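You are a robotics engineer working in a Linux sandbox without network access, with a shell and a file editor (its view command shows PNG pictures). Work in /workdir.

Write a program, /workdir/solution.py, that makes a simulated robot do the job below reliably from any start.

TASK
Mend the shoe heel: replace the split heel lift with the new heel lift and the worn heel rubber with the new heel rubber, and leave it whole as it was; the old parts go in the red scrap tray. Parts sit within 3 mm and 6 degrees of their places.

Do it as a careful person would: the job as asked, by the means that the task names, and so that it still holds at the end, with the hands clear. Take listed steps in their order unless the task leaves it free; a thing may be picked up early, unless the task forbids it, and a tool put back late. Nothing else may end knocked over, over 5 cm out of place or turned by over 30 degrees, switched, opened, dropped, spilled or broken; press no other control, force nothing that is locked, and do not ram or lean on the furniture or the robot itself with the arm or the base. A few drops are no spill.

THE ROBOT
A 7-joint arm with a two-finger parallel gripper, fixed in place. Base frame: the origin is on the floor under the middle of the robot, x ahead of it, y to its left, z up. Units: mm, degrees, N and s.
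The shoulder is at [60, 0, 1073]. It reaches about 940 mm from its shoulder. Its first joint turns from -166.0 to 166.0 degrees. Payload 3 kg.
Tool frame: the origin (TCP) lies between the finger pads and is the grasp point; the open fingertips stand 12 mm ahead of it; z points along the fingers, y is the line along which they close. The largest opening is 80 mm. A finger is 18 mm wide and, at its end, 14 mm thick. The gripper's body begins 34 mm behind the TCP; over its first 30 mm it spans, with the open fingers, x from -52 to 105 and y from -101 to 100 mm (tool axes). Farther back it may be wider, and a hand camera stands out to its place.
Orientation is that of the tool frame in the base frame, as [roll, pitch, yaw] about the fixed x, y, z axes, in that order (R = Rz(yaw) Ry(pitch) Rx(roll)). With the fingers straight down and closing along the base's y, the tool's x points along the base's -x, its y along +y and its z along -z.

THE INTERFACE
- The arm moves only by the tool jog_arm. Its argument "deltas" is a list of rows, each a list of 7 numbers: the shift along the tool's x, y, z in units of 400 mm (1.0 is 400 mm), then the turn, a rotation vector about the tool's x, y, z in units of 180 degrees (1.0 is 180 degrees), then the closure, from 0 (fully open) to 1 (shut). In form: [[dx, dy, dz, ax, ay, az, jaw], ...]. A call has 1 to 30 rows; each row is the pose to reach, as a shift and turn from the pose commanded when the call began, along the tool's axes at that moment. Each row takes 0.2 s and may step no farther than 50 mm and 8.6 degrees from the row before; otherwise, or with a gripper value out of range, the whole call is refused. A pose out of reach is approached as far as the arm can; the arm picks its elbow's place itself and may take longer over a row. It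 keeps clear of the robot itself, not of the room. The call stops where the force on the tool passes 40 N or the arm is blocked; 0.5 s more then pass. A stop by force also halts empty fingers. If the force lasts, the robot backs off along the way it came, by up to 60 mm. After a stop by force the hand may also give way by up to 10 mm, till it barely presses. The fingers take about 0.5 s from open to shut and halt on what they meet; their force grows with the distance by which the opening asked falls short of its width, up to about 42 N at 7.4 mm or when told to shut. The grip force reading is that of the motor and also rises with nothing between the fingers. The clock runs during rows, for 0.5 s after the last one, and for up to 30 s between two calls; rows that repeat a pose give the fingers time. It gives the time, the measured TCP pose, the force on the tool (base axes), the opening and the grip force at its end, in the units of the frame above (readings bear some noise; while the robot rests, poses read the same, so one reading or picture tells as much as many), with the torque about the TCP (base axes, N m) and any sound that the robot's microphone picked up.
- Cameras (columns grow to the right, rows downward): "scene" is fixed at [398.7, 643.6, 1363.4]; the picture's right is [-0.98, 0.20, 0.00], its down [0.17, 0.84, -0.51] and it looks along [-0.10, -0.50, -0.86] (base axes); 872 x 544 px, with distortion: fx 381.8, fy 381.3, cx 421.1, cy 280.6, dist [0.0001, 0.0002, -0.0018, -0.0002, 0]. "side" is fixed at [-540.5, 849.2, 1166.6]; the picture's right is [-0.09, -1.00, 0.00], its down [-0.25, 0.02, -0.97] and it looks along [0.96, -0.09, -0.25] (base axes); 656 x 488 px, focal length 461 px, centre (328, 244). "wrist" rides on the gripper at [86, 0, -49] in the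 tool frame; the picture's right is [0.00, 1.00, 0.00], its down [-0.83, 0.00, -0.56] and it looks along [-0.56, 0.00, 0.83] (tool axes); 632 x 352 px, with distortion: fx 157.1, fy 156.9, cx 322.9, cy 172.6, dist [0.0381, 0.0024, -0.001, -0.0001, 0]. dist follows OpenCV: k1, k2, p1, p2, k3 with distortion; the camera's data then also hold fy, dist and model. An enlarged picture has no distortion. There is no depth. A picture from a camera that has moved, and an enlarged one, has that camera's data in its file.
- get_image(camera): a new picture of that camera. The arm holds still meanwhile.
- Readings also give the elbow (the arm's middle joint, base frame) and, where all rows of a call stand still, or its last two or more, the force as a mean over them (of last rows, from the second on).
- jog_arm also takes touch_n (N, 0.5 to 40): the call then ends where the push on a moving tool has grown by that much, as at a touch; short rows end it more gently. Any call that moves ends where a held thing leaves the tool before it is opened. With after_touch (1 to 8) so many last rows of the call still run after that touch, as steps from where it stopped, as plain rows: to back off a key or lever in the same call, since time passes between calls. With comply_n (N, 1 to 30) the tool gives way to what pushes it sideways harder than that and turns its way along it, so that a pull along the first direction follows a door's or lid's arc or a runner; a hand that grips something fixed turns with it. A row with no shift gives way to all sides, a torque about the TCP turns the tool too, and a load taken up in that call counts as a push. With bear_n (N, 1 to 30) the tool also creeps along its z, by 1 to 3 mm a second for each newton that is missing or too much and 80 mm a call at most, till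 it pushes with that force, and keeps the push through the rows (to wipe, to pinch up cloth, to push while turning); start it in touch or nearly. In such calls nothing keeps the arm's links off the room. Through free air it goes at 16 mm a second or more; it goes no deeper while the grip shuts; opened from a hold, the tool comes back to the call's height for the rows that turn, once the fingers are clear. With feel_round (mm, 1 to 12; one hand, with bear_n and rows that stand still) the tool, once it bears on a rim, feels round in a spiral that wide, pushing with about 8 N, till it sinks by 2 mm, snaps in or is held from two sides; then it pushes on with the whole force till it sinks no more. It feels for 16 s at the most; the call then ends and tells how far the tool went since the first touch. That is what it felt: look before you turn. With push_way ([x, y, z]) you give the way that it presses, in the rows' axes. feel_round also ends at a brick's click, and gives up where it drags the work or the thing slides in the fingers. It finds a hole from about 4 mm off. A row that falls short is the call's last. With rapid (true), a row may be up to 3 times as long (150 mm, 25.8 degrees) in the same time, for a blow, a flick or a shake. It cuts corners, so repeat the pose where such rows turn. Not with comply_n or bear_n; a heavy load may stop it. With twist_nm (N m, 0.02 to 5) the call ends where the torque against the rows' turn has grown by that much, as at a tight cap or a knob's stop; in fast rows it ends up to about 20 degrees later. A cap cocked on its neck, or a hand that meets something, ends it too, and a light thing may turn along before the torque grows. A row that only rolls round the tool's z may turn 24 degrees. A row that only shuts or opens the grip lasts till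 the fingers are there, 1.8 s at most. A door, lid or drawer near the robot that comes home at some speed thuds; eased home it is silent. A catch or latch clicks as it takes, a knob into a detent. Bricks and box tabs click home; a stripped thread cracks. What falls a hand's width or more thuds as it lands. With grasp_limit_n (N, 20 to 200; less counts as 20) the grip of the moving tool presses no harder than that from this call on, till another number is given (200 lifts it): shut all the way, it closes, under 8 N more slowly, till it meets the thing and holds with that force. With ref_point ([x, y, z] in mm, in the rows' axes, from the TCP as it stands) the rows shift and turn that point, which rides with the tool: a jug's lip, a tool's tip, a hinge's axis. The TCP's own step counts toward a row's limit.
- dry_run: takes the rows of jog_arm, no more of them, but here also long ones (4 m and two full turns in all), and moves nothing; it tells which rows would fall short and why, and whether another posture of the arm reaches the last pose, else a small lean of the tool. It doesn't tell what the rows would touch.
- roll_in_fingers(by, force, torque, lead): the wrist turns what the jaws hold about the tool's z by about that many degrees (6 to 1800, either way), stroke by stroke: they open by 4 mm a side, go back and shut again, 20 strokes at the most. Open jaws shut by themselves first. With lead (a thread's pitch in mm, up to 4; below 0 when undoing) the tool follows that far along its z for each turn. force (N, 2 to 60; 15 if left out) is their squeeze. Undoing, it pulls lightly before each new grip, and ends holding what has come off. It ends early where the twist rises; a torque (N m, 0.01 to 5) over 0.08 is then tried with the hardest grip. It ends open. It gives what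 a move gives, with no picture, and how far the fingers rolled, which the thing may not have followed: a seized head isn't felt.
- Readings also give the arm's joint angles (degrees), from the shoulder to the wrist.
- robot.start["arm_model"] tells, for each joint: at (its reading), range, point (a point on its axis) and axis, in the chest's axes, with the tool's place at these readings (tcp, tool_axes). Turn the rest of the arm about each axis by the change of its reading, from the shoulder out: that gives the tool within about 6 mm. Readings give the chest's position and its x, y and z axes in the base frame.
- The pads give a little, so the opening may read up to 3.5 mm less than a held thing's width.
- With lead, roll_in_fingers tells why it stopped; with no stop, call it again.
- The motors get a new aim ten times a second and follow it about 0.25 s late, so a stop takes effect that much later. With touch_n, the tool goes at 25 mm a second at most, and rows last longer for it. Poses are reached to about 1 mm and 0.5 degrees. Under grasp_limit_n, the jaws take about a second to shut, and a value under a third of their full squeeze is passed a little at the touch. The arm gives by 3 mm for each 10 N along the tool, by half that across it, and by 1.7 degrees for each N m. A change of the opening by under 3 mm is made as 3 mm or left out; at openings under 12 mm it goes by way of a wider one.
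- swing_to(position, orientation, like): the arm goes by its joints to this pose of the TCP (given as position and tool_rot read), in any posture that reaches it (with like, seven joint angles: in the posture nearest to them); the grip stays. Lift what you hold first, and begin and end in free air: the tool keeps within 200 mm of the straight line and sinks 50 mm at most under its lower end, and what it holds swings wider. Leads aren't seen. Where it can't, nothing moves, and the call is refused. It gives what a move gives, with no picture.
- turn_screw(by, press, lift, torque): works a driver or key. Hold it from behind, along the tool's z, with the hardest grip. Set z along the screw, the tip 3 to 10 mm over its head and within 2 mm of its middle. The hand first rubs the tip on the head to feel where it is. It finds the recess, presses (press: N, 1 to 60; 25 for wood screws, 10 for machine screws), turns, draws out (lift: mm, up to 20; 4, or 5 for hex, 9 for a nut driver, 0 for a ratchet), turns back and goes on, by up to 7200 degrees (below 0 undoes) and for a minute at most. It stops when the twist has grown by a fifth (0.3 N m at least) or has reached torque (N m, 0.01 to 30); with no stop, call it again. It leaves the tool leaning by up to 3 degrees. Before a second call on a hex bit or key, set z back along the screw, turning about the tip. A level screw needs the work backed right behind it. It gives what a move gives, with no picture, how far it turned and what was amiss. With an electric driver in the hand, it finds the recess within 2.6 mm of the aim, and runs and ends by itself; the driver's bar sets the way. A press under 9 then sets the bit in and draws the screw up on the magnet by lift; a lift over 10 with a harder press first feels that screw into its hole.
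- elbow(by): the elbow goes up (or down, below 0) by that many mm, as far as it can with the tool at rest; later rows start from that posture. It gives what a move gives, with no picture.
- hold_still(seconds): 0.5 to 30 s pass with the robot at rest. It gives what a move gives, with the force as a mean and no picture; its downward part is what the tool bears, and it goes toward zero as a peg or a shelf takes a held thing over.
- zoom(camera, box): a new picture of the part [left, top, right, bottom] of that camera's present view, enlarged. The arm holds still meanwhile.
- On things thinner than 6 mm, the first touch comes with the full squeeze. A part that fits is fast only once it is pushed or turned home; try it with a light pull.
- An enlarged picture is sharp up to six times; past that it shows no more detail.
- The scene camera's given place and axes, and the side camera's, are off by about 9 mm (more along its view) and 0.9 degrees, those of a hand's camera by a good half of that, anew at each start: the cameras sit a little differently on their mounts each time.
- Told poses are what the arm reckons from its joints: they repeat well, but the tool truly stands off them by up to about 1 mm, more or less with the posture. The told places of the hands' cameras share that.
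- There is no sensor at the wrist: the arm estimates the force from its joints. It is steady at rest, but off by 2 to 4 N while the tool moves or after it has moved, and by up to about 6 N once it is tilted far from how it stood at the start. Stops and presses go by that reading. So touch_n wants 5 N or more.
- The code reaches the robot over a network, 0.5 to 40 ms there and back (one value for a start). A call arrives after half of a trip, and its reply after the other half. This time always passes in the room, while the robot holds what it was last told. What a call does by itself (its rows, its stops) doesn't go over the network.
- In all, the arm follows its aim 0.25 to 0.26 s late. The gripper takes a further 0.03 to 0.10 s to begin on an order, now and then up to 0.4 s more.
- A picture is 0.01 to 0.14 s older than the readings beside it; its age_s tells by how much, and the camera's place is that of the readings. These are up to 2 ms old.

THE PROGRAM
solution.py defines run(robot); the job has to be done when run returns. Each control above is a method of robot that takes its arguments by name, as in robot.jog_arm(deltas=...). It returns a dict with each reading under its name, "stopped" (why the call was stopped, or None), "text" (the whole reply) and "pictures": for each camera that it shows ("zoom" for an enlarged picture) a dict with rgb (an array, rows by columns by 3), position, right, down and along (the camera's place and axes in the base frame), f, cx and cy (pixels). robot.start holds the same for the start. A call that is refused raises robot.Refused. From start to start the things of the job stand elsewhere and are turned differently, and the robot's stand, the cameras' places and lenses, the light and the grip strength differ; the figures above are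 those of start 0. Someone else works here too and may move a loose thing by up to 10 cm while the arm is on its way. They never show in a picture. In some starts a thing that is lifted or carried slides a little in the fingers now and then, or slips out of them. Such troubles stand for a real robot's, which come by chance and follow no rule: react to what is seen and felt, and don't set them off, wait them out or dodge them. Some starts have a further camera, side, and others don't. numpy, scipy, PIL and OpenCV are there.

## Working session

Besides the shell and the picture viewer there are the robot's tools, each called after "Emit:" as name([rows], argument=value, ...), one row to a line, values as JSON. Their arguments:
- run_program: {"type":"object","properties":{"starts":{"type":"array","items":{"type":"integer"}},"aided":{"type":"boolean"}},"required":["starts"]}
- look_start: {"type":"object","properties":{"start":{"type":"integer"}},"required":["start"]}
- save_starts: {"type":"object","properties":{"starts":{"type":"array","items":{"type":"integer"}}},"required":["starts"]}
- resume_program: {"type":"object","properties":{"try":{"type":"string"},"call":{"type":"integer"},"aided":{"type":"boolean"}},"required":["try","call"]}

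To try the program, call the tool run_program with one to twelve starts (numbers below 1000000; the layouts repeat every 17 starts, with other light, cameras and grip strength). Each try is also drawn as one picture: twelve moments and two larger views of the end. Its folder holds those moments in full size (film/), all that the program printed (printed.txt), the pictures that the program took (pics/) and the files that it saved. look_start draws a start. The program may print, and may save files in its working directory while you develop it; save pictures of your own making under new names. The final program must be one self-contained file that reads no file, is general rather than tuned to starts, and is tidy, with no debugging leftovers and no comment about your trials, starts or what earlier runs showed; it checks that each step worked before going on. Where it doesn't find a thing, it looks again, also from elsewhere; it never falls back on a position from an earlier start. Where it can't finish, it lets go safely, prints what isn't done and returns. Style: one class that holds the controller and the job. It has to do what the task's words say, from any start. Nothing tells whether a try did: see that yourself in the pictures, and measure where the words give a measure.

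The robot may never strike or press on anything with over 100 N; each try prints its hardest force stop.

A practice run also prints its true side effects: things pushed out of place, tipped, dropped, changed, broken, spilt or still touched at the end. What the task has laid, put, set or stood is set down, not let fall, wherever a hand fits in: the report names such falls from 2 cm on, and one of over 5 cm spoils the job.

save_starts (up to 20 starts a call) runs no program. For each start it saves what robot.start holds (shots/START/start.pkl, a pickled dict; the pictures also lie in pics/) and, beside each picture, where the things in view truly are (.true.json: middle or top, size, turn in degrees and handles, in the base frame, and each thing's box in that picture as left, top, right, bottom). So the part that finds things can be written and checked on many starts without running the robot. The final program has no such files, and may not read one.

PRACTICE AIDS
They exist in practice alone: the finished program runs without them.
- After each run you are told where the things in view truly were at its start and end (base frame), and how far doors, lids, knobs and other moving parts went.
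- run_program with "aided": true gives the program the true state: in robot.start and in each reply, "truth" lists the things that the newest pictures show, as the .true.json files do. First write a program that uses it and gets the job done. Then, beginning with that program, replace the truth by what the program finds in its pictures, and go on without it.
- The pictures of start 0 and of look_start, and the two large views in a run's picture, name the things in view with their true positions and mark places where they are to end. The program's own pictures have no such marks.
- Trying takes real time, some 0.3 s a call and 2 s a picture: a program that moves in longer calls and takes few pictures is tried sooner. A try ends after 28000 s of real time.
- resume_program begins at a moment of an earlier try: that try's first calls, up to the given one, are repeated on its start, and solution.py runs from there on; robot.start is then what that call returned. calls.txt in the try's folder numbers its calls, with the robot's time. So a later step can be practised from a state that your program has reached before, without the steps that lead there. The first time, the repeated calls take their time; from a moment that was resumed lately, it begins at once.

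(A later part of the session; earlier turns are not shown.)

```bash
cd /workdir/dev && cat src/c_eyes.py src/d_plan.py
```

```text
    # Seeing

    def picture(self, camera, box=None):
        """An undistorted picture of a part of a camera's view, or of all of it."""
        rows, columns = self.robot.start['pictures'][camera]['rgb'].shape[:2]
        box = np.clip((0, 0, columns, rows) if box is None else box, [0, 0, 40, 40],
                      [columns - 40, rows - 40, columns, rows])
        return self.robot.zoom(camera=camera, box=[int(edge) for edge in box])['pictures']['zoom']

    def view_of(self, picture):
        return {'rgb': cv2.GaussianBlur(picture['rgb'].astype(np.float32), (0, 0), 0.8),
                'f': picture['f'], 'cx': picture['cx'], 'cy': picture['cy'],
                'tool': camera_pose(picture) @ inv(self.told_mount)}

    def look(self, point=None, radius=None):
        """The hand camera's view of a point's surroundings, or of all that lies ahead of it."""
        lens = self.robot.start['pictures']['wrist']
        if point is None:
            box = np.tile(lens['rgb'].shape[1::-1], 2) * [0.11, 0, 0.89, 0.78]
        else:
            ahead = apply(inv(self.tool @ self.mount), point)
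            middle, half = project(lens, ahead), radius * lens['f'] / max(ahead[2], 40)
            box = np.r_[middle - half, middle + half]
        return self.view_of(self.picture('wrist', box))

    def camera(self, view):
        return view['tool'] @ self.mount

    def likeness(self, rgb, name):
        """How well colours suit a thing, from 0 to 1."""
        low, high = TINTS[name]
        colour = tint(rgb) - self.mat_tint
        excess = np.maximum(0, np.maximum(low - colour, colour - high)) / (0.06, 0.08, 0.2)
        return np.exp(-(excess ** 2).sum(-1)).astype(np.float32)

    def plan_view(self, view, plane, half, cell):
        """The picture laid onto a plane, with x along the columns, and which cells it covers."""
        axes = [np.arange(-round(h / cell), round(h / cell) + 1) * cell for h in half]
        x, y = np.meshgrid(*axes)
        points = apply(inv(self.camera(view)) @ plane, np.dstack([x, y, 0 * x]))
        pixels = project(view, points)
        image = cv2.GaussianBlur(sample(view['rgb'], pixels), (0, 0), 0.7)
        return image, in_picture(view, pixels) & (points[..., 2] > 1), np.dstack([x, y])

    def matches(self, view, name, corners, plane, half, cell, yaws, thickness=0.0, count=3):
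        """The likeliest poses of a plate whose top lies in a plane, each with its score."""
        eye = apply(inv(plane), self.camera(view)[:3, 3])
        drop = eye[:2] * thickness / (eye[2] + thickness) / cell
        radius = int(norm(corners, axis=1).max() / cell + norm(drop)) + 6
        image, seen, grid = self.plan_view(view, plane, np.add(half, radius * cell), cell)
        field = np.dstack([self.likeness(image, name), edge_field(image)]) * seen[..., None]
        shapes = [corners @ flat(yaw=yaw)[:2, :2].T / cell for yaw in yaws]
        scores = np.array([cv2.matchTemplate(field, stencil(shape, drop, radius), cv2.TM_CCORR)
                           for shape in shapes])
        best, grid = scores.max(0), grid[radius:-radius, radius:-radius]
        found = []
        for _ in range(count):
            row, column = np.unravel_index(best.argmax(), best.shape)
            yaw = yaws[scores[:, row, column].argmax()]
            found.append((best[row, column], plane @ flat(*grid[row, column], 0, yaw)))
            best[norm(grid - grid[row, column], axis=2) < 3.5 * cell] = -1
        return found

    def fit(self, view, name, guess, slack, pinned=False):
        """Fits a part's edges. Gives its pose, a score from 0 to 1 and the edge marks used."""
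        base, values = inv(self.camera(view)) @ guess, np.zeros(6)
        pixel = norm(base[:3, 3]) / view['f']
        for reach in (3.0, 2.0, 1.4, 1.0, 0.8):
            place = base @ step(values)
            points, tangents = visible_edges(name, inv(place)[:3, 3], pixel, pinned)
            pixels = project(view, apply(place, points))
            ahead = project(view, apply(place, points + 0.1 * tangents)) - pixels
            normals = ahead[:, ::-1] * [1, -1] / (norm(ahead, axis=1, keepdims=True) + 1e-9)
            marks, found = nearest_edges(view, pixels, normals, max(2.5, reach / pixel))
            points, marks, normals = points[found], marks[found], normals[found]

            def misses(values):
                return ((project(view, apply(base @ step(values), points)) - marks) * normals).sum(1)

            values = solve(misses, values, slack, max(0.5, 0.25 * reach / pixel))
        close = abs(misses(values)) < max(0.7, 0.3 / pixel)
        face = np.insert(0.75 * rim(outline(name), 3.0)[0], 2, PARTS[name][2], axis=1)
        face = project(view, apply(base @ step(values), face))
        colour = self.likeness(sample(view['rgb'], face[None]), name).mean()
        score = close.sum() / len(found) * np.sqrt(colour)
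        return guess @ step(values), score, (points[close], marks[close], normals[close])

    def spot(self, view, name, plane, half, heights=(0,), turn=180, slack=ON_PLANE):
        """The best fit of a part that lies on a plane, or at one of these heights over it."""
        thickness, wide = PARTS[name][2], max(half) > 45
        yaws = np.arange(-turn, min(turn + 1, 180), 7.5)
        found = []
        for height in heights:
            if wide:
                top = plane @ flat(z=height + thickness / 2)
                found += [(score, place @ flat(z=-thickness / 2)) for score, place in
                          self.matches(view, name, outline(name), top, half, 1.8, yaws)]
            else:
                top = plane @ flat(z=height + thickness)
                found += [(score, place @ flat(z=-thickness)) for score, place in
                          self.matches(view, name, outline(name), top, half, 1.0, yaws, thickness)]
        found.sort(key=lambda match: -match[0])
        if wide:
            return max((self.spot(view, name, place, (12, 12), turn=7.5, slack=slack)
                        for _, place in found[:4]), key=lambda fit: fit[1])
        best = max((self.fit(view, name, place, slack) for _, place in found[:3]),
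                   key=lambda fit: fit[1])
        # The stacked layers offer parallel edges, so a middling fit is tried again a little aside.
        for shift in ((4, 0), (-4, 0), (0, 4), (0, -4)) * 2:
            if 0.3 < best[1] < 0.85:
                best = max(best, self.fit(view, name, best[0] @ flat(*shift), slack),
                           key=lambda fit: fit[1])
        return best

    # Keeping clear

    def obstacles(self, but=None):
        """What the hand has to keep off: the way into each box's frame, the box and its top."""
        if self.heel is None:
            return []
        things = [(place, part_box(name)) for name, place in self.lying.items() if name != but]
        if self.tray is not None:
            (x, y), (inner_x, inner_y) = TRAY_OUTER, TRAY_INNER
            walls = (-x, -inner_x, -y, y), (inner_x, x, -y, y), (-x, x, -y, -inner_y), (-x, x, inner_y, y)
            things += [(self.tray, wall + (0, TRAY_RIM, 0)) for wall in walls]
        back, half, thickness, seat = PARTS[self.stack[-1]]
        stack = (-back - 2, 30, -half - 2, half + 2, 0, seat + thickness, half)
        things += [(self.heel, box) for box in SHOE + (stack,)]
        if self.leaflet is not None:
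            things.append((self.leaflet @ step([0, 0, 0, -LEAFLET_LEAN, 0, 0]),
                           (-LEAFLET_HALF - 15, LEAFLET_HALF + 15, -1, 60, -20, LEAFLET_LENGTH, 0)))
        return [(inv(frame), box, apply(frame, skin([box], 1e3))[:, 2].max()) for frame, box in things]

    def hand_points(self, opening, laden=True):
        """Points on the hand at this opening and on the part that it holds, in the tool's frame."""
        fingers = [(-9, 9, *sorted((side * opening / 2, side * (opening / 2 + thickness))), low, high)
                   for side in (1, -1) for thickness, low, high in FINGER]
        clouds = [self.hand_skin, skin(fingers, 6.0)]
        if laden and self.held:
            clouds.append(apply(self.load, np.insert(rim(outline(self.held), 4.0)[0], 2, 0, axis=1)))
        return np.vstack(clouds)

    def clearance(self, poses, points, obstacles, enough=-np.inf):
        """The least gap, up to 30 mm, to the obstacles at these poses; stops once under enough."""
        least = 30.0
        for tool in poses:
            cloud = apply(tool, points)
            for into, box, top in obstacles:
                near = cloud[cloud[:, 2] < top + least]
                least = min(least, distance(apply(into, near), box)) if len(near) else least
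                if least < enough:
                    return least
        return least

    def bearing(self, tool):
        return heading(tool[:3, 3] - self.shoulder)

    def wrist_turn(self, tool):
        """The tool's yaw from the arm's own bearing, on the branch that the wrist can take."""
        return (heading(tool[:, 1]) + 90 - self.bearing(tool) - 48) % 360 + 48

    def in_reach(self, tool):
        arm = apply(tool, [0, 0, -210]) - self.shoulder
        along = arm @ tool[:3, 2]
        stretch = np.hypot(along, norm(arm - along * tool[:3, 2]) - 88)
        return stretch < 700 and 85 < self.wrist_turn(tool) < 370

    def route(self, start, goal):
        swing = self.wrist_turn(goal) - self.wrist_turn(start) + wrap(self.bearing(goal) - self.bearing(start))
        points, obstacles = self.hand_points(max(self.width, self.opening)), self.obstacles()
        if self.clearance(between(start, goal, 15.0, swing), points, obstacles, 20) >= 20:
            return between(start, goal, 35.0, swing)
        for level in max(start[2, 3], goal[2, 3]) + np.arange(0, 260, 15):
            first, last = lifted(start, level - start[2, 3]), lifted(goal, level - goal[2, 3])
            if self.clearance(between(first, last, 15.0, swing), points, obstacles, 18) >= 18:
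                return between(start, first, 20.0) + between(first, last, 35.0, swing) + between(last, goal, 20.0)
        raise RuntimeError('no clear way for the hand')

    def viewpoint(self, point, height):
        """A clear pose from which the hand camera looks almost straight down on a point."""
        points, obstacles = self.hand_points(OPEN), self.obstacles()
        for back, rise, yaw in itertools.product((55, 10, 100), (0, 40, 80), (0, -45, -90, 45, -135)):
            over = flat(*point[:2], self.heel[2, 3] + height + rise, heading(self.heel[:, 0]) + yaw)
            tool = over @ flat(-back) @ downward(0)
            if self.in_reach(tool) and self.clearance([tool], points, obstacles, 20) >= 20:
                return tool
        raise RuntimeError('no pose to look from')

    def grasps(self, name, place):
        """Ways to take a lying part, the cheapest first: cost, tool pose and opening."""
        back, half = PARTS[name][:2]
        ways = []
        for yaw, lean, shift in itertools.product(range(-180, 180, 6), (0, 12, 24, 35, -10), (0, 7, -7)):
            turn = flat(yaw=yaw)
            sides = (outline(name) @ turn[:2, :2])[:, 1]
            across = abs(wrap(2 * yaw)) < 90
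            sine, cosine = np.sin(np.radians(lean)), np.cos(np.radians(lean))
            ahead = (GRIP_AHEAD if across else half - back) * turn[0, 0] + shift - 9 * sine
            middle = flat(ahead, (sides.min() + sides.max()) / 2, FINGERTIP * cosine + 9 * abs(sine) + 2)
            cost = (20 * (yaw != 0 or lean != 0) + 10 * (not across) + abs(wrap(4 * yaw) / 4)
                    + 0.8 * abs(lean) + 2 * abs(shift))
            ways.append((cost, place @ turn @ middle @ downward(0, lean), min(OPEN, np.ptp(sides) + 18)))
        return sorted(ways, key=lambda way: way[0])

    def plan_grasp(self, name, place):
        """The best clear grasp as the poses over and at the part and the opening, or None."""
        obstacles, least, best = self.obstacles(but=name), np.inf, None
        for cost, tool, opening in self.grasps(name, place):
            if cost >= least:
                break
            if not self.in_reach(tool):
                continue
            points = self.hand_points(opening)
            for way in {(0.0, 0.0, 1.0), tuple(np.round(-tool[:3, 2], 1) + 0.0)}:
                path = [pose(np.multiply(way, rise)) @ tool for rise in (0, 20, 40, 70)]
                gap = self.clearance(path, points, obstacles, 5)
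                if gap >= 5 and cost + 8 * max(0, 12 - gap) < least and self.in_reach(path[-1]):
                    least, best = cost + 8 * max(0, 12 - gap), (path[-1], tool, opening)
        return best

    def plan_drag(self, name, place):
        """Poses that set one open finger on a part and draw it out into the open, or None."""
        points, obstacles = self.hand_points(OPEN), self.obstacles(but=name)
        rim_points = np.insert(rim(outline(name), 6.0)[0], 2, 3.0, axis=1)
        top = place @ flat(z=PARTS[name][2] + FINGERTIP)
        starts = [top @ flat(yaw=yaw) @ flat(ahead, side) @ downward(0) for yaw, ahead, side
                  in itertools.product(range(0, 360, 10), (0, 8, -8), (47, -47, 56, -56))]
        starts = [(self.clearance([tool, lifted(tool, 35), lifted(tool, 70)], points, obstacles, 5), tool)
                  for tool in starts if self.in_reach(tool)]
        most, best = -np.inf, None
        for gap, tool in sorted(starts, key=lambda start: -start[0])[:4]:
            for yaw in range(0, 360, 15):
                slides = [pose(flat(yaw=yaw)[:3, 0] * length) for length in (20, 40, 60, 80)]
                hand = self.clearance([slide @ tool for slide in slides], points, obstacles, 5)
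                part = self.clearance([slide @ place for slide in slides], rim_points, obstacles, -2)
                end = slides[-1] @ place
                merit = min(gap, hand) + 0.2 * self.room(end) + 0.1 * norm((end - self.heel)[:2, 3])
                if min(gap, hand) >= 5 and part >= -2 and self.room(end) > 15 and merit > most:
                    most, best = merit, (tool, slides[-1] @ tool)
        return best

    def room(self, place):
        """How far the bare mat reaches round a place."""
        column, row = np.round((inv(self.heel) @ place)[:2, 3] / MAP_CELL + np.divide(MAP_HALF, MAP_CELL))
        inside = 0 <= row < self.free.shape[0] and 0 <= column < self.free.shape[1]
        return self.rooms[int(row), int(column)] if inside else 0.0

    def placing(self, place):
        """The tool's pose that lays the held part at a place."""
        up = self.load[:3, 2] * -np.sign(self.load[2, 2])
        tool = downward(0, np.clip(np.degrees(np.arctan2(up[0], -up[2])), -10, 35))
        part, lowest = tool @ self.load, apply(tool, self.hand_points(self.width))[:, 2].min()
        return place @ inv(flat(*part[:2, 3], lowest, heading(part[:, 0]))) @ tool

    def plan_parking(self):
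        """A place on the bare mat for the held part, from which it is easy to take again."""
        laying, taking = self.placing(np.eye(4)), flat(GRIP_AHEAD, 0, FINGERTIP + 2) @ downward(0)
        points, obstacles = self.hand_points(OPEN), self.obstacles()
        empty = self.hand_points(OPEN, laden=False)
        spots = []
        for x, y in itertools.product(*(np.arange(-half, half, 15) for half in MAP_HALF)):
            room = self.room(self.heel @ flat(x, y))
            others = [norm((self.heel @ flat(x, y) - place)[:2, 3]) for place in self.lying.values()]
            cost = 0.1 * np.hypot(x, y) + max(0, 70 - room) + max(0, 105 - min(others, default=105))
            if room > 42:
                spots += [(cost + 0.1 * abs(yaw), x, y, yaw) for yaw in (0, -45, -90, -135, -180, 45)]
        for margin, (_, *spot) in itertools.product((18, 10), sorted(spots)):
            place = self.heel @ flat(*spot[:2], 0, spot[2])
            if all(self.in_reach(place @ tool) and self.in_reach(lifted(place @ tool, 70))
                   and self.clearance([lifted(place @ tool, rise) for rise in (0, 35, 70)],
                                      cloud, obstacles, margin) >= margin
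                   for tool, cloud in ((laying, points), (taking, empty))):
                return place
        raise RuntimeError('no free place on the mat')

    def plan_scrapping(self):
        """A place in the tray for the held part: far to one end for the first, beside it for the next."""
        laying, points = self.placing(np.eye(4)), self.hand_points(self.width + RELEASE)
        other = next((name for name, place in self.lying.items() if self.in_tray(place)), None)
        turn = heading(self.heel[:, 0]) - heading(self.tray[:, 0])
        spots = sorted(itertools.product(range(-20, 21, 5), range(-48, 49, 4), range(-90, 46, 15)),
                       key=lambda spot: 0.05 * abs(spot[2]) + (0 if other else -abs(spot[1]) - 0.3 * abs(spot[0])))
        for margin, but in ((4, None), (2, None), (4, other), (1, other)):
            obstacles = self.obstacles(but)
            for x, y, yaw in spots:
                place = self.tray @ flat(x, y, TRAY_FLOOR, turn + yaw)
                tool = place @ laying
                if (self.clearance([tool], points, obstacles, margin) >= margin and self.in_reach(lifted(tool, 70))
                        and self.clearance([lifted(tool, 35), lifted(tool, 70)], points, obstacles, margin) >= margin):
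                    return place
        raise RuntimeError('no room in the tray')

    def in_tray(self, place):
        return bool((abs((inv(self.tray) @ place)[:2, 3]) < TRAY_INNER).all())
```

```bash
cd /workdir/dev && cat src/e_job.py; cat wrap.py
```

```text
    # Finding things

    def find_bench(self):
        """A rough point on the bench, under the red tray, and a hand camera's view that shows it."""
        home, seen = self.tool, red_patches(self.picture('scene'))
        for shift, yaw in ((0, 0), (120, 50), (-120, 100), (120, 150), (-120, 200)):
            if yaw:
                aside = flat(yaw=self.bearing(home))[:3, 1] * shift
                self.travel(pose(home[:3, 3] + aside) @ downward(self.bearing(home) + 100 + yaw))
            picture = self.picture('wrist')
            patches = red_patches(picture)
            pairs = [(*tray_between(patch, other), patch) for patch in patches for other in seen]
            misfit, point, patch = min(pairs, key=lambda pair: pair[0], default=(np.inf, None, None))
            if misfit < 2.5:
                self.mat_tint = patch['round']
                return point - [0, 0, TRAY_RIM / 2], self.view_of(picture)
            seen += patches
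        raise RuntimeError('the red tray is not in sight')

    def mat_middle(self, view, near):
        """The middle of the mat as far as a view shows it; takes the mat's colour from there."""
        image, seen, grid = self.plan_view(view, pose(near), (700, 700), 6)
        mat = ((self.likeness(image, 'mat') > 0.5) & seen).astype(np.uint8)
        count, labels = cv2.connectedComponents(cv2.morphologyEx(mat, cv2.MORPH_CLOSE, np.ones((5, 5))))
        around = np.bincount(labels[(norm(grid, axis=2) < 200) & (mat > 0)], minlength=count)
        if around.max() < 50:
            return near
        cells = (labels == around.argmax()) & (mat > 0)
        self.mat_tint = np.median(tint(image[cells]), axis=0)
        return near + [*grid[cells].mean(0), 0]

    def find_heel(self):
        middle, view = self.find_bench()
        for turn in (180, 180, 220, 140):
            middle = self.mat_middle(view, middle)
            over = pose(middle) @ flat(yaw=self.bearing(pose(middle)) + turn)
            self.travel(over @ flat(20, 0, 290) @ downward(0))
            view = self.look()
            self.mat_middle(view, middle)
            place, score, _ = self.spot(view, WORN, over @ flat(z=PARTS[WORN][3]), (190, 330),
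                                        range(-30, 31, 15), slack=LEVEL)
            if score > 0.6:
                self.heel = flat(*place[:2, 3], place[2, 3] - PARTS[WORN][3], heading(place[:, 0]))
                return
        raise RuntimeError('the heel is not in sight')

    def calibrate(self):
        """Finds the hand camera's true mount and the heel's place from several views and a touch."""
        worn, sightings = self.heel @ flat(z=PARTS[WORN][3]), []
        for yaw, back, height in ((-90, 0, 190), (-45, 40, 175), (45, 0, 170), (0, 0, 165), (0, 45, 165)):
            tool = self.heel @ flat(z=height, yaw=yaw) @ flat(-back) @ downward(0)
            if self.in_reach(tool):
                self.travel(tool)
                view = self.look(worn[:3, 3], 55)
                _, score, marks = self.spot(view, WORN, worn, (35, 35), range(-24, 25, 6), 0, LEVEL)
                if score > 0.7:
                    sightings.append((view, marks))
        if len(sightings) < 4:
            raise RuntimeError('the heel does not show clearly')

        def mount(values):
            return pose(values[:3]) @ self.mount @ step([0, 0, 0, *values[3:6]])

        def misses(values):
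            return np.concatenate([
                ((project(view, apply(inv(view['tool'] @ mount(values)) @ worn @ step(values[6:]), points))
                  - marks) * normals).sum(1) for view, (points, marks, normals) in sightings])

        values = np.zeros(12)
        for scale in (20, 5, 1.5):
            values = solve(misses, values, [15, 15, 15, 0.5, 0.5, 0.5, 30, 30, 30, 0.1, 0.1, 10], scale)
        if np.median(abs(misses(values))) > 1.0:
            raise RuntimeError('the views of the heel disagree')
        worn, self.mount = worn @ step(values[6:]), mount(values)
        self.heel = flat(*worn[:2, 3], worn[2, 3] - PARTS[WORN][3], heading(worn[:, 0]))
        error = self.feel_top(17, 25) - sum(PARTS[WORN][2:])
        self.heel, self.mount = lifted(self.heel, error), lifted(self.mount, -error)
        self.rise(35)
        self.grip(OPEN)

    def feel_top(self, ahead, doubt):
        """Touches the heel with shut fingers till two touches agree; gives its height there."""
        self.grip(0)
        top = self.heel @ flat(ahead, 0, sum(PARTS[self.stack[-1]][2:]) + FINGERTIP) @ downward(0)
        self.move(lifted(top, doubt + 5))
        heights = []
        for pace in (3.0, 1.0, 1.0, 1.0):
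            if self.move(lifted(top, -doubt - 8), pace, touch_n=9):
                break
            heights.append(self.tool[2, 3] - FINGERTIP - 0.2 - self.heel[2, 3])
            if len(heights) > 1 and abs(heights[-1] - heights[-2]) < 0.8:
                return heights[-1]
            self.move(lifted(top, self.tool[2, 3] + 5 - top[2, 3]))
        raise RuntimeError('the heel is not felt where it is seen')

    def survey(self):
        """Looks over the bench from three places for the leaflet, the tray, the parts and bare mat."""
        views = []
        for x, y, yaw in ((250, -20, 0), (90, 0, 0), (-100, -20, -90)):
            self.travel(self.heel @ flat(x, y, 270) @ downward(yaw))
            views.append(self.look())
        away = self.heel @ flat(yaw=180 * ((self.heel[:3, 3] - self.shoulder) @ self.heel[:3, 1] < 0))
        score, strip = max((self.matches(view, 'leaflet', rectangle(LEAFLET_HALF, 10), away @ flat(0, 140),
                                         (250, 90), 2.0, np.arange(-20, 21), count=1)[0] for view in views),
                           key=lambda match: match[0])
        self.leaflet = strip @ flat(0, -10) if score > 0.4 else None
        self.free = False
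        for view in views:
            image, seen, _ = self.plan_view(view, self.heel, MAP_HALF, MAP_CELL)
            self.free = self.free | (seen & (self.likeness(image, 'mat') > 0.3))
        self.mark_free(self.free, self.free)
        if not any(self.see_tray(view, self.heel, MAP_HALF) for view in views):
            raise RuntimeError('the red tray is not in sight')
        for name in (NEW_LIFT, NEW_RUBBER):
            if name not in self.stack:
                any(self.see_part(view, name, self.heel, MAP_HALF) for view in views[::-1])

    def mark_free(self, cells, free):
        self.free = np.where(cells, free, self.free)
        bare = cv2.morphologyEx(self.free.astype(np.uint8), cv2.MORPH_CLOSE, np.ones((3, 3)))
        self.rooms = cv2.distanceTransform(bare, cv2.DIST_L2, 5) * MAP_CELL

    def see_tray(self, view, near, half):
        shape, rim_plane = rectangle(*TRAY_OUTER), near @ flat(z=TRAY_RIM)
        top = self.matches(view, 'tray', shape, rim_plane, half, 4.0, np.arange(-90, 90, 5), count=1)[0][1]
        score, top = self.matches(view, 'tray', shape, top, (20, 20), 1.2, np.arange(-6, 6.1), 20.0, 1)[0]
        if score > 0.9:
            self.tray = top @ flat(z=-TRAY_RIM)
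        return score > 0.9

    def see_part(self, view, name, near, half, heights=(0,)):
        place, score, _ = self.spot(view, name, near, half, heights)
        if score > 0.6:
            self.lying[name] = place
        return score > 0.6

    def find_tray(self):
        for _ in range(2):
            self.travel(self.viewpoint(self.tray[:3, 3], 200))
            if self.see_tray(self.look(self.tray[:3, 3], 150), self.tray, (130, 130)):
                return
            self.survey()
        raise RuntimeError('the red tray does not show clearly')

    def find_part(self, name, near=None):
        """Looks for a loose part, first where it was and then all over the bench."""
        spots = [self.heel @ flat(x, y) for x, y in ((-110, -50), (-40, 70), (60, -100), (-250, -30),
                                                     (130, 70), (220, -90), (340, -20))]
        near = self.lying.pop(name, near)
        for spot in spots if near is None else [near] + spots:
            spot = flat(*spot[:2, 3], self.heel[2, 3])
            self.travel(self.viewpoint(spot[:3, 3], 190))
            if self.see_part(self.look(), name, spot, (190, 190), (0, 8)):
                return
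        raise RuntimeError(f'the {name} is not in sight')

    def look_at_heel(self):
        self.travel(self.heel @ flat(-42, 0, 165) @ downward(0))
        return self.look(apply(self.heel, [0, 0, sum(PARTS[self.stack[-1]][2:])]), 45)

    def seated(self, view, name):
        """The part's pose if the view shows it uppermost and in its seat, else None."""
        seat = self.heel @ flat(z=PARTS[name][3])
        place, score, _ = self.fit(view, name, seat, SEATED, pinned=True)
        error = abs(six_of(inv(seat) @ place))
        return place if score > 0.6 and (error < [2.5, 2.5, 2.5, 3, 3, 4]).all() else None

    # Handling parts

    def check_load(self):
        """Measures how the held part lies in the fingers."""
        name = self.held
        if self.width < 30:
            self.lost()
        view = self.look(apply(self.tool @ self.load, [0, 0, 4]), 42)
        place, score, _ = self.fit(view, name, view['tool'] @ self.load, LOOSE)
        for tilt in (0, 12, -12, 25, -25, 40, -40, 55, -55):
            if score > 0.75:
                break
            plane = view['tool'] @ flat(z=9) @ step([0, 0, 0, 0, tilt, 0]) @ flat(z=-9) @ self.load
            place, score, _ = max((place, score, _), self.spot(view, name, plane, (18, 12), (-5, 0, 5), 30, LOOSE),
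                                  key=lambda fit: fit[1])
        if score > 0.45:
            self.load = inv(view['tool']) @ place
        return score > 0.45

    def lost(self):
        name, self.held = self.held, None
        self.lying[name] = flat(*self.tool[:2, 3], self.heel[2, 3])
        self.grip(OPEN)
        raise RuntimeError(f'the {name} is not in the fingers')

    def close_on(self, name, place):
        self.grip(0)
        self.held, self.load = name, inv(self.tool) @ place
        if self.width < 2 * PARTS[name][1] - 6:
            self.lost()

    def pull_off(self, name, place):
        tool = place @ flat(GRIP_AHEAD, 0, FINGERTIP + 2) @ downward(0)
        tool = flat(*tool[:2, 3], self.heel[2, 3] + PARTS[name][3] + FINGERTIP + 2, heading(tool[:, 0])) @ downward(0)
        self.grip(2 * PARTS[name][1] + 16)
        self.move(lifted(tool, self.aim[2, 3] - tool[2, 3]), 25.0)
        self.move(lifted(tool, 14))
        if self.feel_to(tool, exact=True) > 2.5:
            raise RuntimeError(f'the fingers do not get round the {name}')
        self.close_on(name, place)
        if not (self.rise(8, 2.0) and self.rise(PIN_TOP + 12 - PARTS[name][3], 5.0)):
            raise RuntimeError(f'the {name} does not come off')
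        self.stack.remove(name)

    def drag_out(self, name):
        plan = self.plan_drag(name, self.lying[name])
        if plan is None:
            raise RuntimeError(f'the hand cannot get at the {name}')
        start, end = plan
        self.grip(OPEN)
        self.travel(lifted(start, 70))
        if self.feel_to(lifted(start, 8), 5.0) < 3:
            self.feel_to(lifted(start, -4), 1.0)
            self.move(lifted(end, -4), 4.0)
        self.rise(70)
        self.find_part(name)

    def pick_up(self, name):
        """Takes a loose part, and looks again from right over it before going down."""
        for _ in range(6):
            if name not in self.lying:
                self.find_part(name)
            place = self.lying[name]
            plan = self.plan_grasp(name, place)
            if plan is None:
                self.drag_out(name)
                continue
            over, tool, opening = plan
            self.grip(opening)
            self.travel(over)
            now, score, _ = self.spot(self.look(place[:3, 3], 55), name, place, (15, 15), turn=7.5)
            if score < 0.5:
                self.find_part(name)
                continue
            self.lying[name] = now
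            error = six_of(inv(place) @ now)
            if norm(error[:2]) > 4 or abs(error[5]) > 4:
                continue
            tool = place @ flat(*error[:2], 0, error[5]) @ inv(place) @ tool
            if self.feel_to(tool @ flat(z=-12), 5.0) > 3 or self.feel_to(tool) > 2.5:
                self.move(over)
                self.find_part(name)
                continue
            del self.lying[name]
            self.close_on(name, now)
            self.move(over, 8.0)
            self.check_load()
            return
        raise RuntimeError(f'the {name} could not be picked up')

    def take(self, name):
        """Gets a part into the fingers from wherever it is."""
        if self.held == name:
            return
        if name in self.stack:
            view = self.look_at_heel()
            place = self.seated(view, name)
            if place is not None:
                return self.pull_off(name, place)
            if self.seated(view, self.stack[-2]) is None:
                raise RuntimeError(f'the {name} does not show on the heel')
            self.stack.remove(name)
        self.pick_up(name)

    def set_down(self, place, opening):
        """Lays the held part at a place that the hand stands over, and lets go."""
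        self.check_load()
        tool = self.placing(place)
        self.move(lifted(tool, self.aim[2, 3] - tool[2, 3]))
        if self.feel_to(lifted(tool, 14), 5.0) > 3:
            raise RuntimeError(f'something is in the way of the {self.held}')
        self.feel_to(lifted(tool, -1.5), 1.5)
        name, self.held = self.held, None
        self.lying[name] = place
        self.grip(opening)
        self.rise(70)

    def park(self, name):
        """Puts a part on a bare piece of the mat, turned so that it is easy to take."""
        self.take(name)
        for _ in range(4):
            place = self.plan_parking()
            self.travel(lifted(self.placing(place), 70))
            image, seen, grid = self.plan_view(self.look(place[:3, 3], 70), self.heel, MAP_HALF, MAP_CELL)
            near = seen & (norm(grid - (inv(self.heel) @ place)[:2, 3], axis=2) < 50)
            self.mark_free(near, self.likeness(image, 'mat') > 0.1)
            if self.room(place) > 38:
                return self.set_down(place, self.width + 14)
        raise RuntimeError('no free place on the mat')

    def scrap(self, name):
        if name not in self.lying or not self.in_tray(self.lying[name]):
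            self.take(name)
            self.find_tray()
            place = self.plan_scrapping()
            self.travel(lifted(self.placing(place), 70))
            self.set_down(place, self.width + RELEASE)
        self.travel(self.viewpoint(self.tray[:3, 3], 130))
        view = self.look(self.tray[:3, 3], 110)
        self.see_tray(view, self.tray, (130, 130))
        if not self.see_part(view, name, self.tray @ flat(z=TRAY_FLOOR), TRAY_OUTER, (0, 9)):
            self.find_part(name)
        if not self.in_tray(self.lying[name]):
            raise RuntimeError(f'the {name} is not in the tray')

    def held_square(self):
        """Whether the held part lies in the fingers so that it can go onto the pins."""
        error = abs(six_of(flat(GRIP_AHEAD, 0, FINGERTIP + 2) @ downward(0) @ self.load))
        return bool((error < [10, 4, 4.5, 5, 8, 8]).all())

    def take_square(self, name):
        for _ in range(4):
            self.take(name)
            if self.held_square():
                return
            self.park(name)
        raise RuntimeError(f'the {name} does not stay square in the fingers')

    def put_on(self, name):
        """Threads a part onto the pins, down to its seat."""
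        self.take_square(name)
        below = self.seated(self.look_at_heel(), self.stack[-1])
        if below is None:
            raise RuntimeError(f'the {self.stack[-1]} does not show in its seat')
        x, y, _, _, _, yaw = six_of(inv(self.heel) @ below)
        pins, seat = self.heel @ flat(x, y, 0, yaw / 2), PARTS[name][3]

        def at(height):
            return pins @ flat(z=height) @ inv(self.load)

        def height():
            return (inv(pins) @ self.tool @ self.load)[2, 3]

        self.move(at(PIN_TOP + 28), 20.0)
        self.move(at(PIN_TOP + 14), 5.0, rest=2)
        if not (self.check_load() and self.held_square()):
            raise RuntimeError(f'the {name} has shifted in the fingers')
        self.move(at(PIN_TOP + 7), 3.0, exact=True)
        self.move(at(PIN_TOP + 2.5), 2.0, exact=True)
        self.feel_to(at(PIN_TOP - 4), 1.0, exact=True)
        if height() > PIN_TOP - 1.8:
            self.rise(20)
            raise RuntimeError(f'the {name} missed the pins')
        self.feel_to(at(seat - 1.5), 2.0, 12.0)
        if name == NEW_RUBBER:
            self.press(2.0)
        self.held = None
        self.stack.append(name)
        self.grip(self.width + 14)
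        self.rise(PIN_TOP + 25 - seat)

    def refit(self, name):
        if name not in self.stack:
            self.put_on(name)
        view = self.look_at_heel()
        if self.seated(view, name) is None:
            if self.seated(view, self.stack[-2]) is not None:
                self.stack.remove(name)
            raise RuntimeError(f'the {name} is not in its seat')

    def press_home(self):
        self.feel_top(0, 4)
        self.press(2.0)
        height = self.tool[2, 3] - FINGERTIP - self.heel[2, 3]
        self.rise(35)
        self.grip(OPEN)
        if height > sum(PARTS[NEW_RUBBER][2:]) + 1.2:
            raise RuntimeError(f'the {NEW_RUBBER} is not home')

    def make_handy(self, name):
        """Moves a loose part into the open if the hand cannot take it squarely where it lies."""
        if name not in self.lying:
            self.find_part(name)
        _, tool, opening = self.grasps(name, self.lying[name])[0]
        path = [lifted(tool, rise) for rise in (0, 35, 70)]
        if not self.in_reach(tool) or self.clearance(path, self.hand_points(opening), self.obstacles(name)) < 12:
            self.park(name)

    # The job

    def back_off(self):
        """Brings the hand straight up into free air."""
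        if self.held and self.width < 30:
            self.lying[self.held], self.held = flat(*self.tool[:2, 3], self.heel[2, 3]), None
        if self.heel is not None:
            self.rise(max(10, self.heel[2, 3] + 165 - self.tool[2, 3]))
        if not self.held:
            self.grip(OPEN)

    def attempt(self, action, *parts):
        for tries_left in range(4, -1, -1):
            try:
                return action(*parts)
            except (RuntimeError, self.robot.Refused) as trouble:
                self.back_off()
                if not tries_left:
                    raise RuntimeError(str(trouble)) from trouble
                print(f'Trying again: {trouble}.')

    def get_bearings(self):
        self.heel = None
        self.find_heel()
        self.calibrate()

    def mend(self):
        steps = [('find the heel', self.get_bearings), ('look over the bench', self.survey),
                 ('scrap the', self.scrap, WORN), ('set aside the', self.park, SMALL),
                 ('set aside the', self.park, RED), ('scrap the', self.scrap, SPLIT),
                 ('put on the', self.refit, NEW_LIFT), ('lay out the', self.make_handy, NEW_RUBBER),
                 ('put back the', self.refit, RED), ('put back the', self.refit, SMALL),
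                 ('put on the', self.refit, NEW_RUBBER), ('press the rubber home', self.press_home),
                 ('check the', self.scrap, WORN), ('check the', self.scrap, SPLIT),
                 ('check the', self.refit, NEW_RUBBER)]
        for done, (_, action, *parts) in enumerate(steps):
            try:
                self.attempt(action, *parts)
            except RuntimeError as trouble:
                left = '; '.join(' '.join([words, *parts]) for words, _, *parts in steps[done:])
                print(f'Stopped: {trouble}. Not done: {left}.')
                return
        self.rise(80, 25.0)
        print('The heel is mended and the old parts are in the tray.')


def run(robot):
    HeelMender(robot).mend()


# ---- dev wrapper
import pickle, time, traceback, sys
_LOG = open('log.txt', 'w'); _VIEWS = []; _M = []
def _p(*a): print(*a, file=_LOG, flush=True)
def _r(x, n=1): return np.round(np.asarray(x, float), n).tolist()
def _rel(P):
    m = _M[0]
    if P is None: return None
    Q = inv(m.heel) @ P if m.heel is not None else P
    return '(%.1f %.1f %.1f y%.1f p%.1f r%.1f)' % (*Q[:3, 3], heading(Q[:, 0]), np.degrees(np.arcsin(Q[2, 0])), np.degrees(np.arcsin(Q[2, 1])))
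def _fmt(x):
    if isinstance(x, np.ndarray) and x.shape == (4, 4): return _rel(x)
    if isinstance(x, dict): return 'v%s' % x.get('id')
    if isinstance(x, (tuple, list)): return '[' + ' '.join(_fmt(y) for y in x if not (isinstance(y, tuple) and len(y) == 3 and isinstance(y[0], np.ndarray))) + ']'
    if isinstance(x, (float, np.floating)): return '%.2f' % x
    if isinstance(x, np.ndarray): return str(_r(x))
    return getattr(x, '__name__', str(x))
_depth = [0]; _inner = [0]
def _trace(name, quiet=False):
    f = getattr(HeelMender, name)
    def g(self, *a, **k):
        if quiet:
            _inner[0] += 1; t = time.process_time()
            try: r = f(self, *a, **k)
            finally: _inner[0] -= 1
            if not _inner[0]:
                _p(' ' * _depth[0] + name, ' '.join(_fmt(x) for x in a[:3]), '->', _fmt(r), '%.1fs' % (time.process_time() - t))
                if name in ('fit', 'spot'): a[0].setdefault('fits', []).append((a[1], r[0], r[1], self.mount, k.get('pinned', False), self.mat_tint))
                if name == 'matches': a[0].setdefault('polys', []).append((a[2], r[0][1], r[0][0], self.mount))
            return r
        _p(' ' * _depth[0] + name.upper(), ' '.join(_fmt(x) for x in a)); _depth[0] += 1
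        try: return f(self, *a, **k)
        except RuntimeError as e: _p(' ' * _depth[0] + '!! ' + str(e)); raise
        finally:
            _depth[0] -= 1
            if name == 'calibrate': _p('heel', _r(self.heel[:3, 3], 2), heading(self.heel[:, 0]), 'mount', _r(self.mount[:3, 3] - self.told_mount[:3, 3]), _r(six_of(inv(self.told_mount) @ self.mount)[3:], 2), 'mat', _r(self.mat_tint, 2))
            if name == 'check_load' and self.held: _p(' ' * _depth[0] + ' load', _r(six_of(flat(GRIP_AHEAD, 0, FINGERTIP + 2) @ downward(0) @ self.load)))
    g.__name__ = name
    setattr(HeelMender, name, g)
for _n in 'fit spot matches plan_grasp plan_drag plan_parking plan_scrapping'.split(): _trace(_n, True)
for _n in ('find_heel calibrate feel_top survey find_tray find_part check_load pull_off drag_out pick_up set_down park scrap put_on refit press_home make_handy back_off ' + globals().get('_MORE', '')).split(): _trace(_n)
_vo = HeelMender.view_of
def _view_of(self, picture):
    v = _vo(self, picture); v['id'] = len(_VIEWS); v['raw'] = picture['rgb']; v['heel'] = self.heel; v['held'] = self.held; v['load'] = self.load; v['call'] = self.robot.n; _VIEWS.append(v); return v
HeelMender.view_of = _view_of
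class _Spy:
    def __init__(s, robot): s.r = robot; s.start = robot.start; s.Refused = robot.Refused; s.n = 0
    def zoom(s, **k):
        s.n += 1; r = s.r.zoom(**k)
        if r.get('truth'): _p(' ' * _depth[0] + '  truth', *['%s %s' % (o['name'].replace(' heel', ''), _rel(flat(*o.get('centre', o.get('top')), o['yaw'])) + ('tilt%s' % o['tilt'] if o.get('tilt') else '')) for o in r['truth'] if s.changed(o)])
        return r
    T = {}
    def changed(s, o):
        key = (o['name'], 'centre' in o); v = (o.get('centre', o.get('top')), o['yaw']); c = s.T.get(key) != v; s.T[key] = v; return c
    def jog_arm(s, **k):
        s.n += 1; r = s.r.jog_arm(**k)
        P = pose(r['position'], Rotation.from_euler('xyz', r['tool_rot'], degrees=True).as_matrix())
        extra = [l for l in r['text'].split('\n') if not l.startswith(('t:', 'position', 'tool_rot', 'ft_force', 'moment', 'width', 'gripper_force', 'joint', 'elbow', 'chest', 'mean force'))]
        _p(' ' * _depth[0] + '  #%d t%.0f n%d' % (s.n, r['t'], len(k['deltas'])), *['%s=%s' % (a[0], b) for a, b in k.items() if a not in ('deltas', 'grasp_limit_n')], _rel(P), 'F', r['ft_force'], 'w', r['width'], ' '.join(extra)[:150])
        return r
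def run(robot):
    t = time.process_time()
    try:
        m = HeelMender(_Spy(robot)); _M.append(m); m.mend()
    except Exception: _p(traceback.format_exc()); print(traceback.format_exc()[-600:])
    finally:
        for v in _VIEWS: v.pop('rgb', None)
        pickle.dump(_VIEWS, open('views.pkl', 'wb')); _p('cpu', time.process_time() - t)
```

```bash
cd /workdir/dev; cat off.py; cat t7.py; cat lay.py; ls ../ ../runs ../shots/4 ../shots/4/pics
```

```text
import sys,pickle,glob,time,numpy as np,cv2
np.set_printoptions(precision=2,suppress=True,linewidth=170)
src=open('/workdir/dev/src/a_head.py').read()+'class HeelMender:\n'+open('/workdir/dev/src/c_eyes.py').read()+open('/workdir/dev/src/d_plan.py').read()
exec(src)
from vis0 import NOM,campose
from lay import L,origin,u,v
def mk(p):
    return dict(rgb=cv2.GaussianBlur(p['rgb'].astype(np.float32),(0,0),0.8),f=p['f'],cx=p['cx'],cy=p['cy'],tool=campose(p)@inv(NOM))
def draw(m,view,name,P,im=None):
    im=np.clip(view['rgb'][:,:,::-1],0,255).astype(np.uint8).copy() if im is None else im
    M=inv(m.camera(view))@P
    pts,_=visible_edges(name,inv(M)[:3,3],norm(M[:3,3])/view['f'])
    for q in project(view,apply(M,pts)): cv2.circle(im,(int(q[0]*16),int(q[1]*16)),9,(0,255,0),-1,cv2.LINE_AA,4)
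    return im
def save(ims,cols=3,out='/workdir/v/a.png'):
    ims=[cv2.resize(i,(632,351)) for i in ims]
    while len(ims)%cols: ims.append(ims[0]*0)
    cv2.imwrite(out,np.vstack([np.hstack(ims[i:i+cols]) for i in range(0,len(ims),cols)]))
import pickle,numpy as np
exec(open('final.py').read())
from lay import L
def und(p):
    K=np.array([[p['f'],0,p['cx']],[0,p.get('fy',p['f']),p['cy']],[0,0,1]]);return dict(p,rgb=cv2.undistort(p['rgb'],K,np.array(p['dist'])))
class R:
    def zoom(s,camera,box): return {'pictures':{'zoom':und(s.start['pictures'][camera])}}
from lay import origin,u,v
for k in range(17):
    r=R();r.start=pickle.load(open(f'../shots/{k}/start.pkl','rb'));m=HeelMender(r)
    a,b=red_patches(m.picture('scene')),red_patches(m.picture('wrist'));ms=sorted(tray_between(x,y)[0] for x in a for y in b)
    p,V=m.find_bench();t0=m.mat_tint;c=m.mat_middle(V,p);o=origin(L[k])
    print(k,np.round(ms[:2],2),np.round([(p-o)@u,(p-o)@v,(p-o)[2]]),np.round([(c-o)@u,(c-o)@v]),t0.round(2),m.mat_tint.round(2),m.shoulder)
import json,glob,numpy as np,pickle
L={}
for s in range(17):
    T={}
    for f in glob.glob(f'/workdir/shots/{s}/pics/*.true.json'):
        for o in json.load(open(f))['things']:
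            if 'centre' in o or o['name'] not in T: T[o['name']]=o
    L[s]=T
u=np.array([1,-1,0])/2**.5; v=np.array([1,1,0])/2**.5
def origin(T):
    c=[np.array(T[n]['centre'])+u*d for n,d in (('worn heel rubber',.75),('small heel lift',1.85),('red heel lift',3.25),('split heel lift',4.3),('broad heel lift',5.5)) if n in T]
    o=np.mean(c,0);o[2]=740;return o
if __name__=='__main__':
  for s,T in L.items():
    o=origin(T);r=[]
    for n in('new heel lift','new heel rubber'):
        if n in T: d=np.array(T[n]['centre'])-o;r.append('(%4.0f %4.0f yaw %4.0f)'%(d@u,d@v,(T[n]['yaw']+45)%360))
        else: r.append('?')
    print(s,o[:2].round(),'rad %.0f az %.0f'%(np.hypot(o[0]-60,o[1]),np.degrees(np.arctan2(o[1],o[0]-60))),*r)
../:
dev
pics
runs
shots
solution.py
start0
v

../runs:
002_start9
003_start10
004_start3
005_start17
005_start18
005_start19
005_start21
005_start22
005_start23
005_start24
005_start25
005_start28
005_start29
005_start31
005_start32

../shots/4:
pics
start.pkl

../shots/4/pics:
000_scene.json
000_scene.png
000_scene.true.json
000_side.json
000_side.png
000_side.true.json
000_wrist.json
000_wrist.png
000_wrist.true.json
```

View /workdir/shots/4/pics/000_wrist.png

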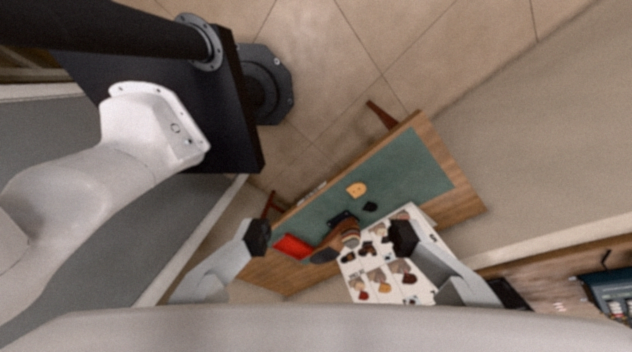

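```bash
cd /workdir/dev && python3 t7.py
```

```text
0 [1.18 7.91] [303. -27. -17.] [-50. -36.] [-0.17 -0.12  4.11] [-0.15 -0.1   4.28] [6.0100e+01 1.0000e-01 1.0729e+03]
1 [0.33 5.9 ] [320. -30. -32.] [-75. -42.] [-0.24 -0.06  4.11] [-0.24 -0.06  4.16] [  60.     0.  1072.9]
2 [0.7  7.34] [324. -51. -17.] [-54. -39.] [-0.17 -0.11  4.4 ] [-0.17 -0.09  4.5 ] [  60.    0. 1073.]
3 [0.32 6.58] [301. -51.  32.] [208. -15.] [-0.25 -0.24  3.87] [-0.22 -0.21  3.93] [  60.2    0.  1073. ]
4 [0.96 4.75] [317. -32.  -7.] [  3. 228.] [-0.08 -0.09  4.39] [ 0.02 -0.07  4.55] [ 6.0000e+01 -1.0000e-01  1.0731e+03]
5 [0.55 6.65] [291. -39.  14.] [-75. -51.] [-0.23 -0.11  4.13] [-0.23 -0.1   4.21] [ 5.9800e+01 -1.0000e-01  1.0731e+03]
6 [0.49 8.13] [318. -33. -25.] [116. -32.] [-0.23 -0.2   3.95] [-0.19 -0.17  4.15] [ 6.000e+01 -1.000e-01  1.073e+03]
7 [0.3  8.49] [319. -35. -34.] [-24. -42.] [-0.23 -0.08  4.12] [-0.2  -0.06  4.33] [  59.8    0.  1073.1]
8 [0.7  6.94] [341. -12. -46.] [-72. -20.] [-0.27 -0.11  4.09] [-0.26 -0.09  4.23] [  60.     0.  1073.1]
9 [0.83 9.9 ] [303. -49.  -0.] [ 69. -26.] [-0.22 -0.15  3.88] [-0.19 -0.12  4.06] [6.0000e+01 1.0000e-01 1.0729e+03]
10 [ 0.93 11.78] [312. -35. -10.] [104. -51.] [-0.26 -0.18  3.93] [-0.22 -0.11  4.21] [ 6.000e+01 -1.000e-01  1.073e+03]
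11 [0.31 8.  ] [312. -36.  -3.] [  9. -26.] [-0.2  -0.17  4.04] [-0.18 -0.14  4.19] [6.010e+01 1.000e-01 1.073e+03]
12 [0.48 4.58] [299. -43.   6.] [-79. -52.] [-0.07 -0.13  4.2 ] [-0.09 -0.13  4.22] [6.0000e+01 2.0000e-01 1.0731e+03]
13 [0.74 8.96] [323. -28. -37.] [-24. -25.] [-0.17 -0.14  3.88] [-0.16 -0.1   4.09] [  60.1    0.  1072.9]
14 [0.54 8.4 ] [326. -28. -42.] [ 15. -19.] [-0.21 -0.13  3.88] [-0.18 -0.1   4.09] [6.0000e+01 1.0000e-01 1.0729e+03]
15 [0.42 6.71] [321. -36.  -7.] [-66. -40.] [-0.27 -0.07  4.09] [-0.26 -0.06  4.25] [ 6.0000e+01 -1.0000e-01  1.0732e+03]
16 [0.45 5.56] [319. -26. -37.] [ 70. -27.] [-0.15 -0.14  3.9 ] [-0.13 -0.08  4.29] [6.0000e+01 1.0000e-01 1.0728e+03]
```

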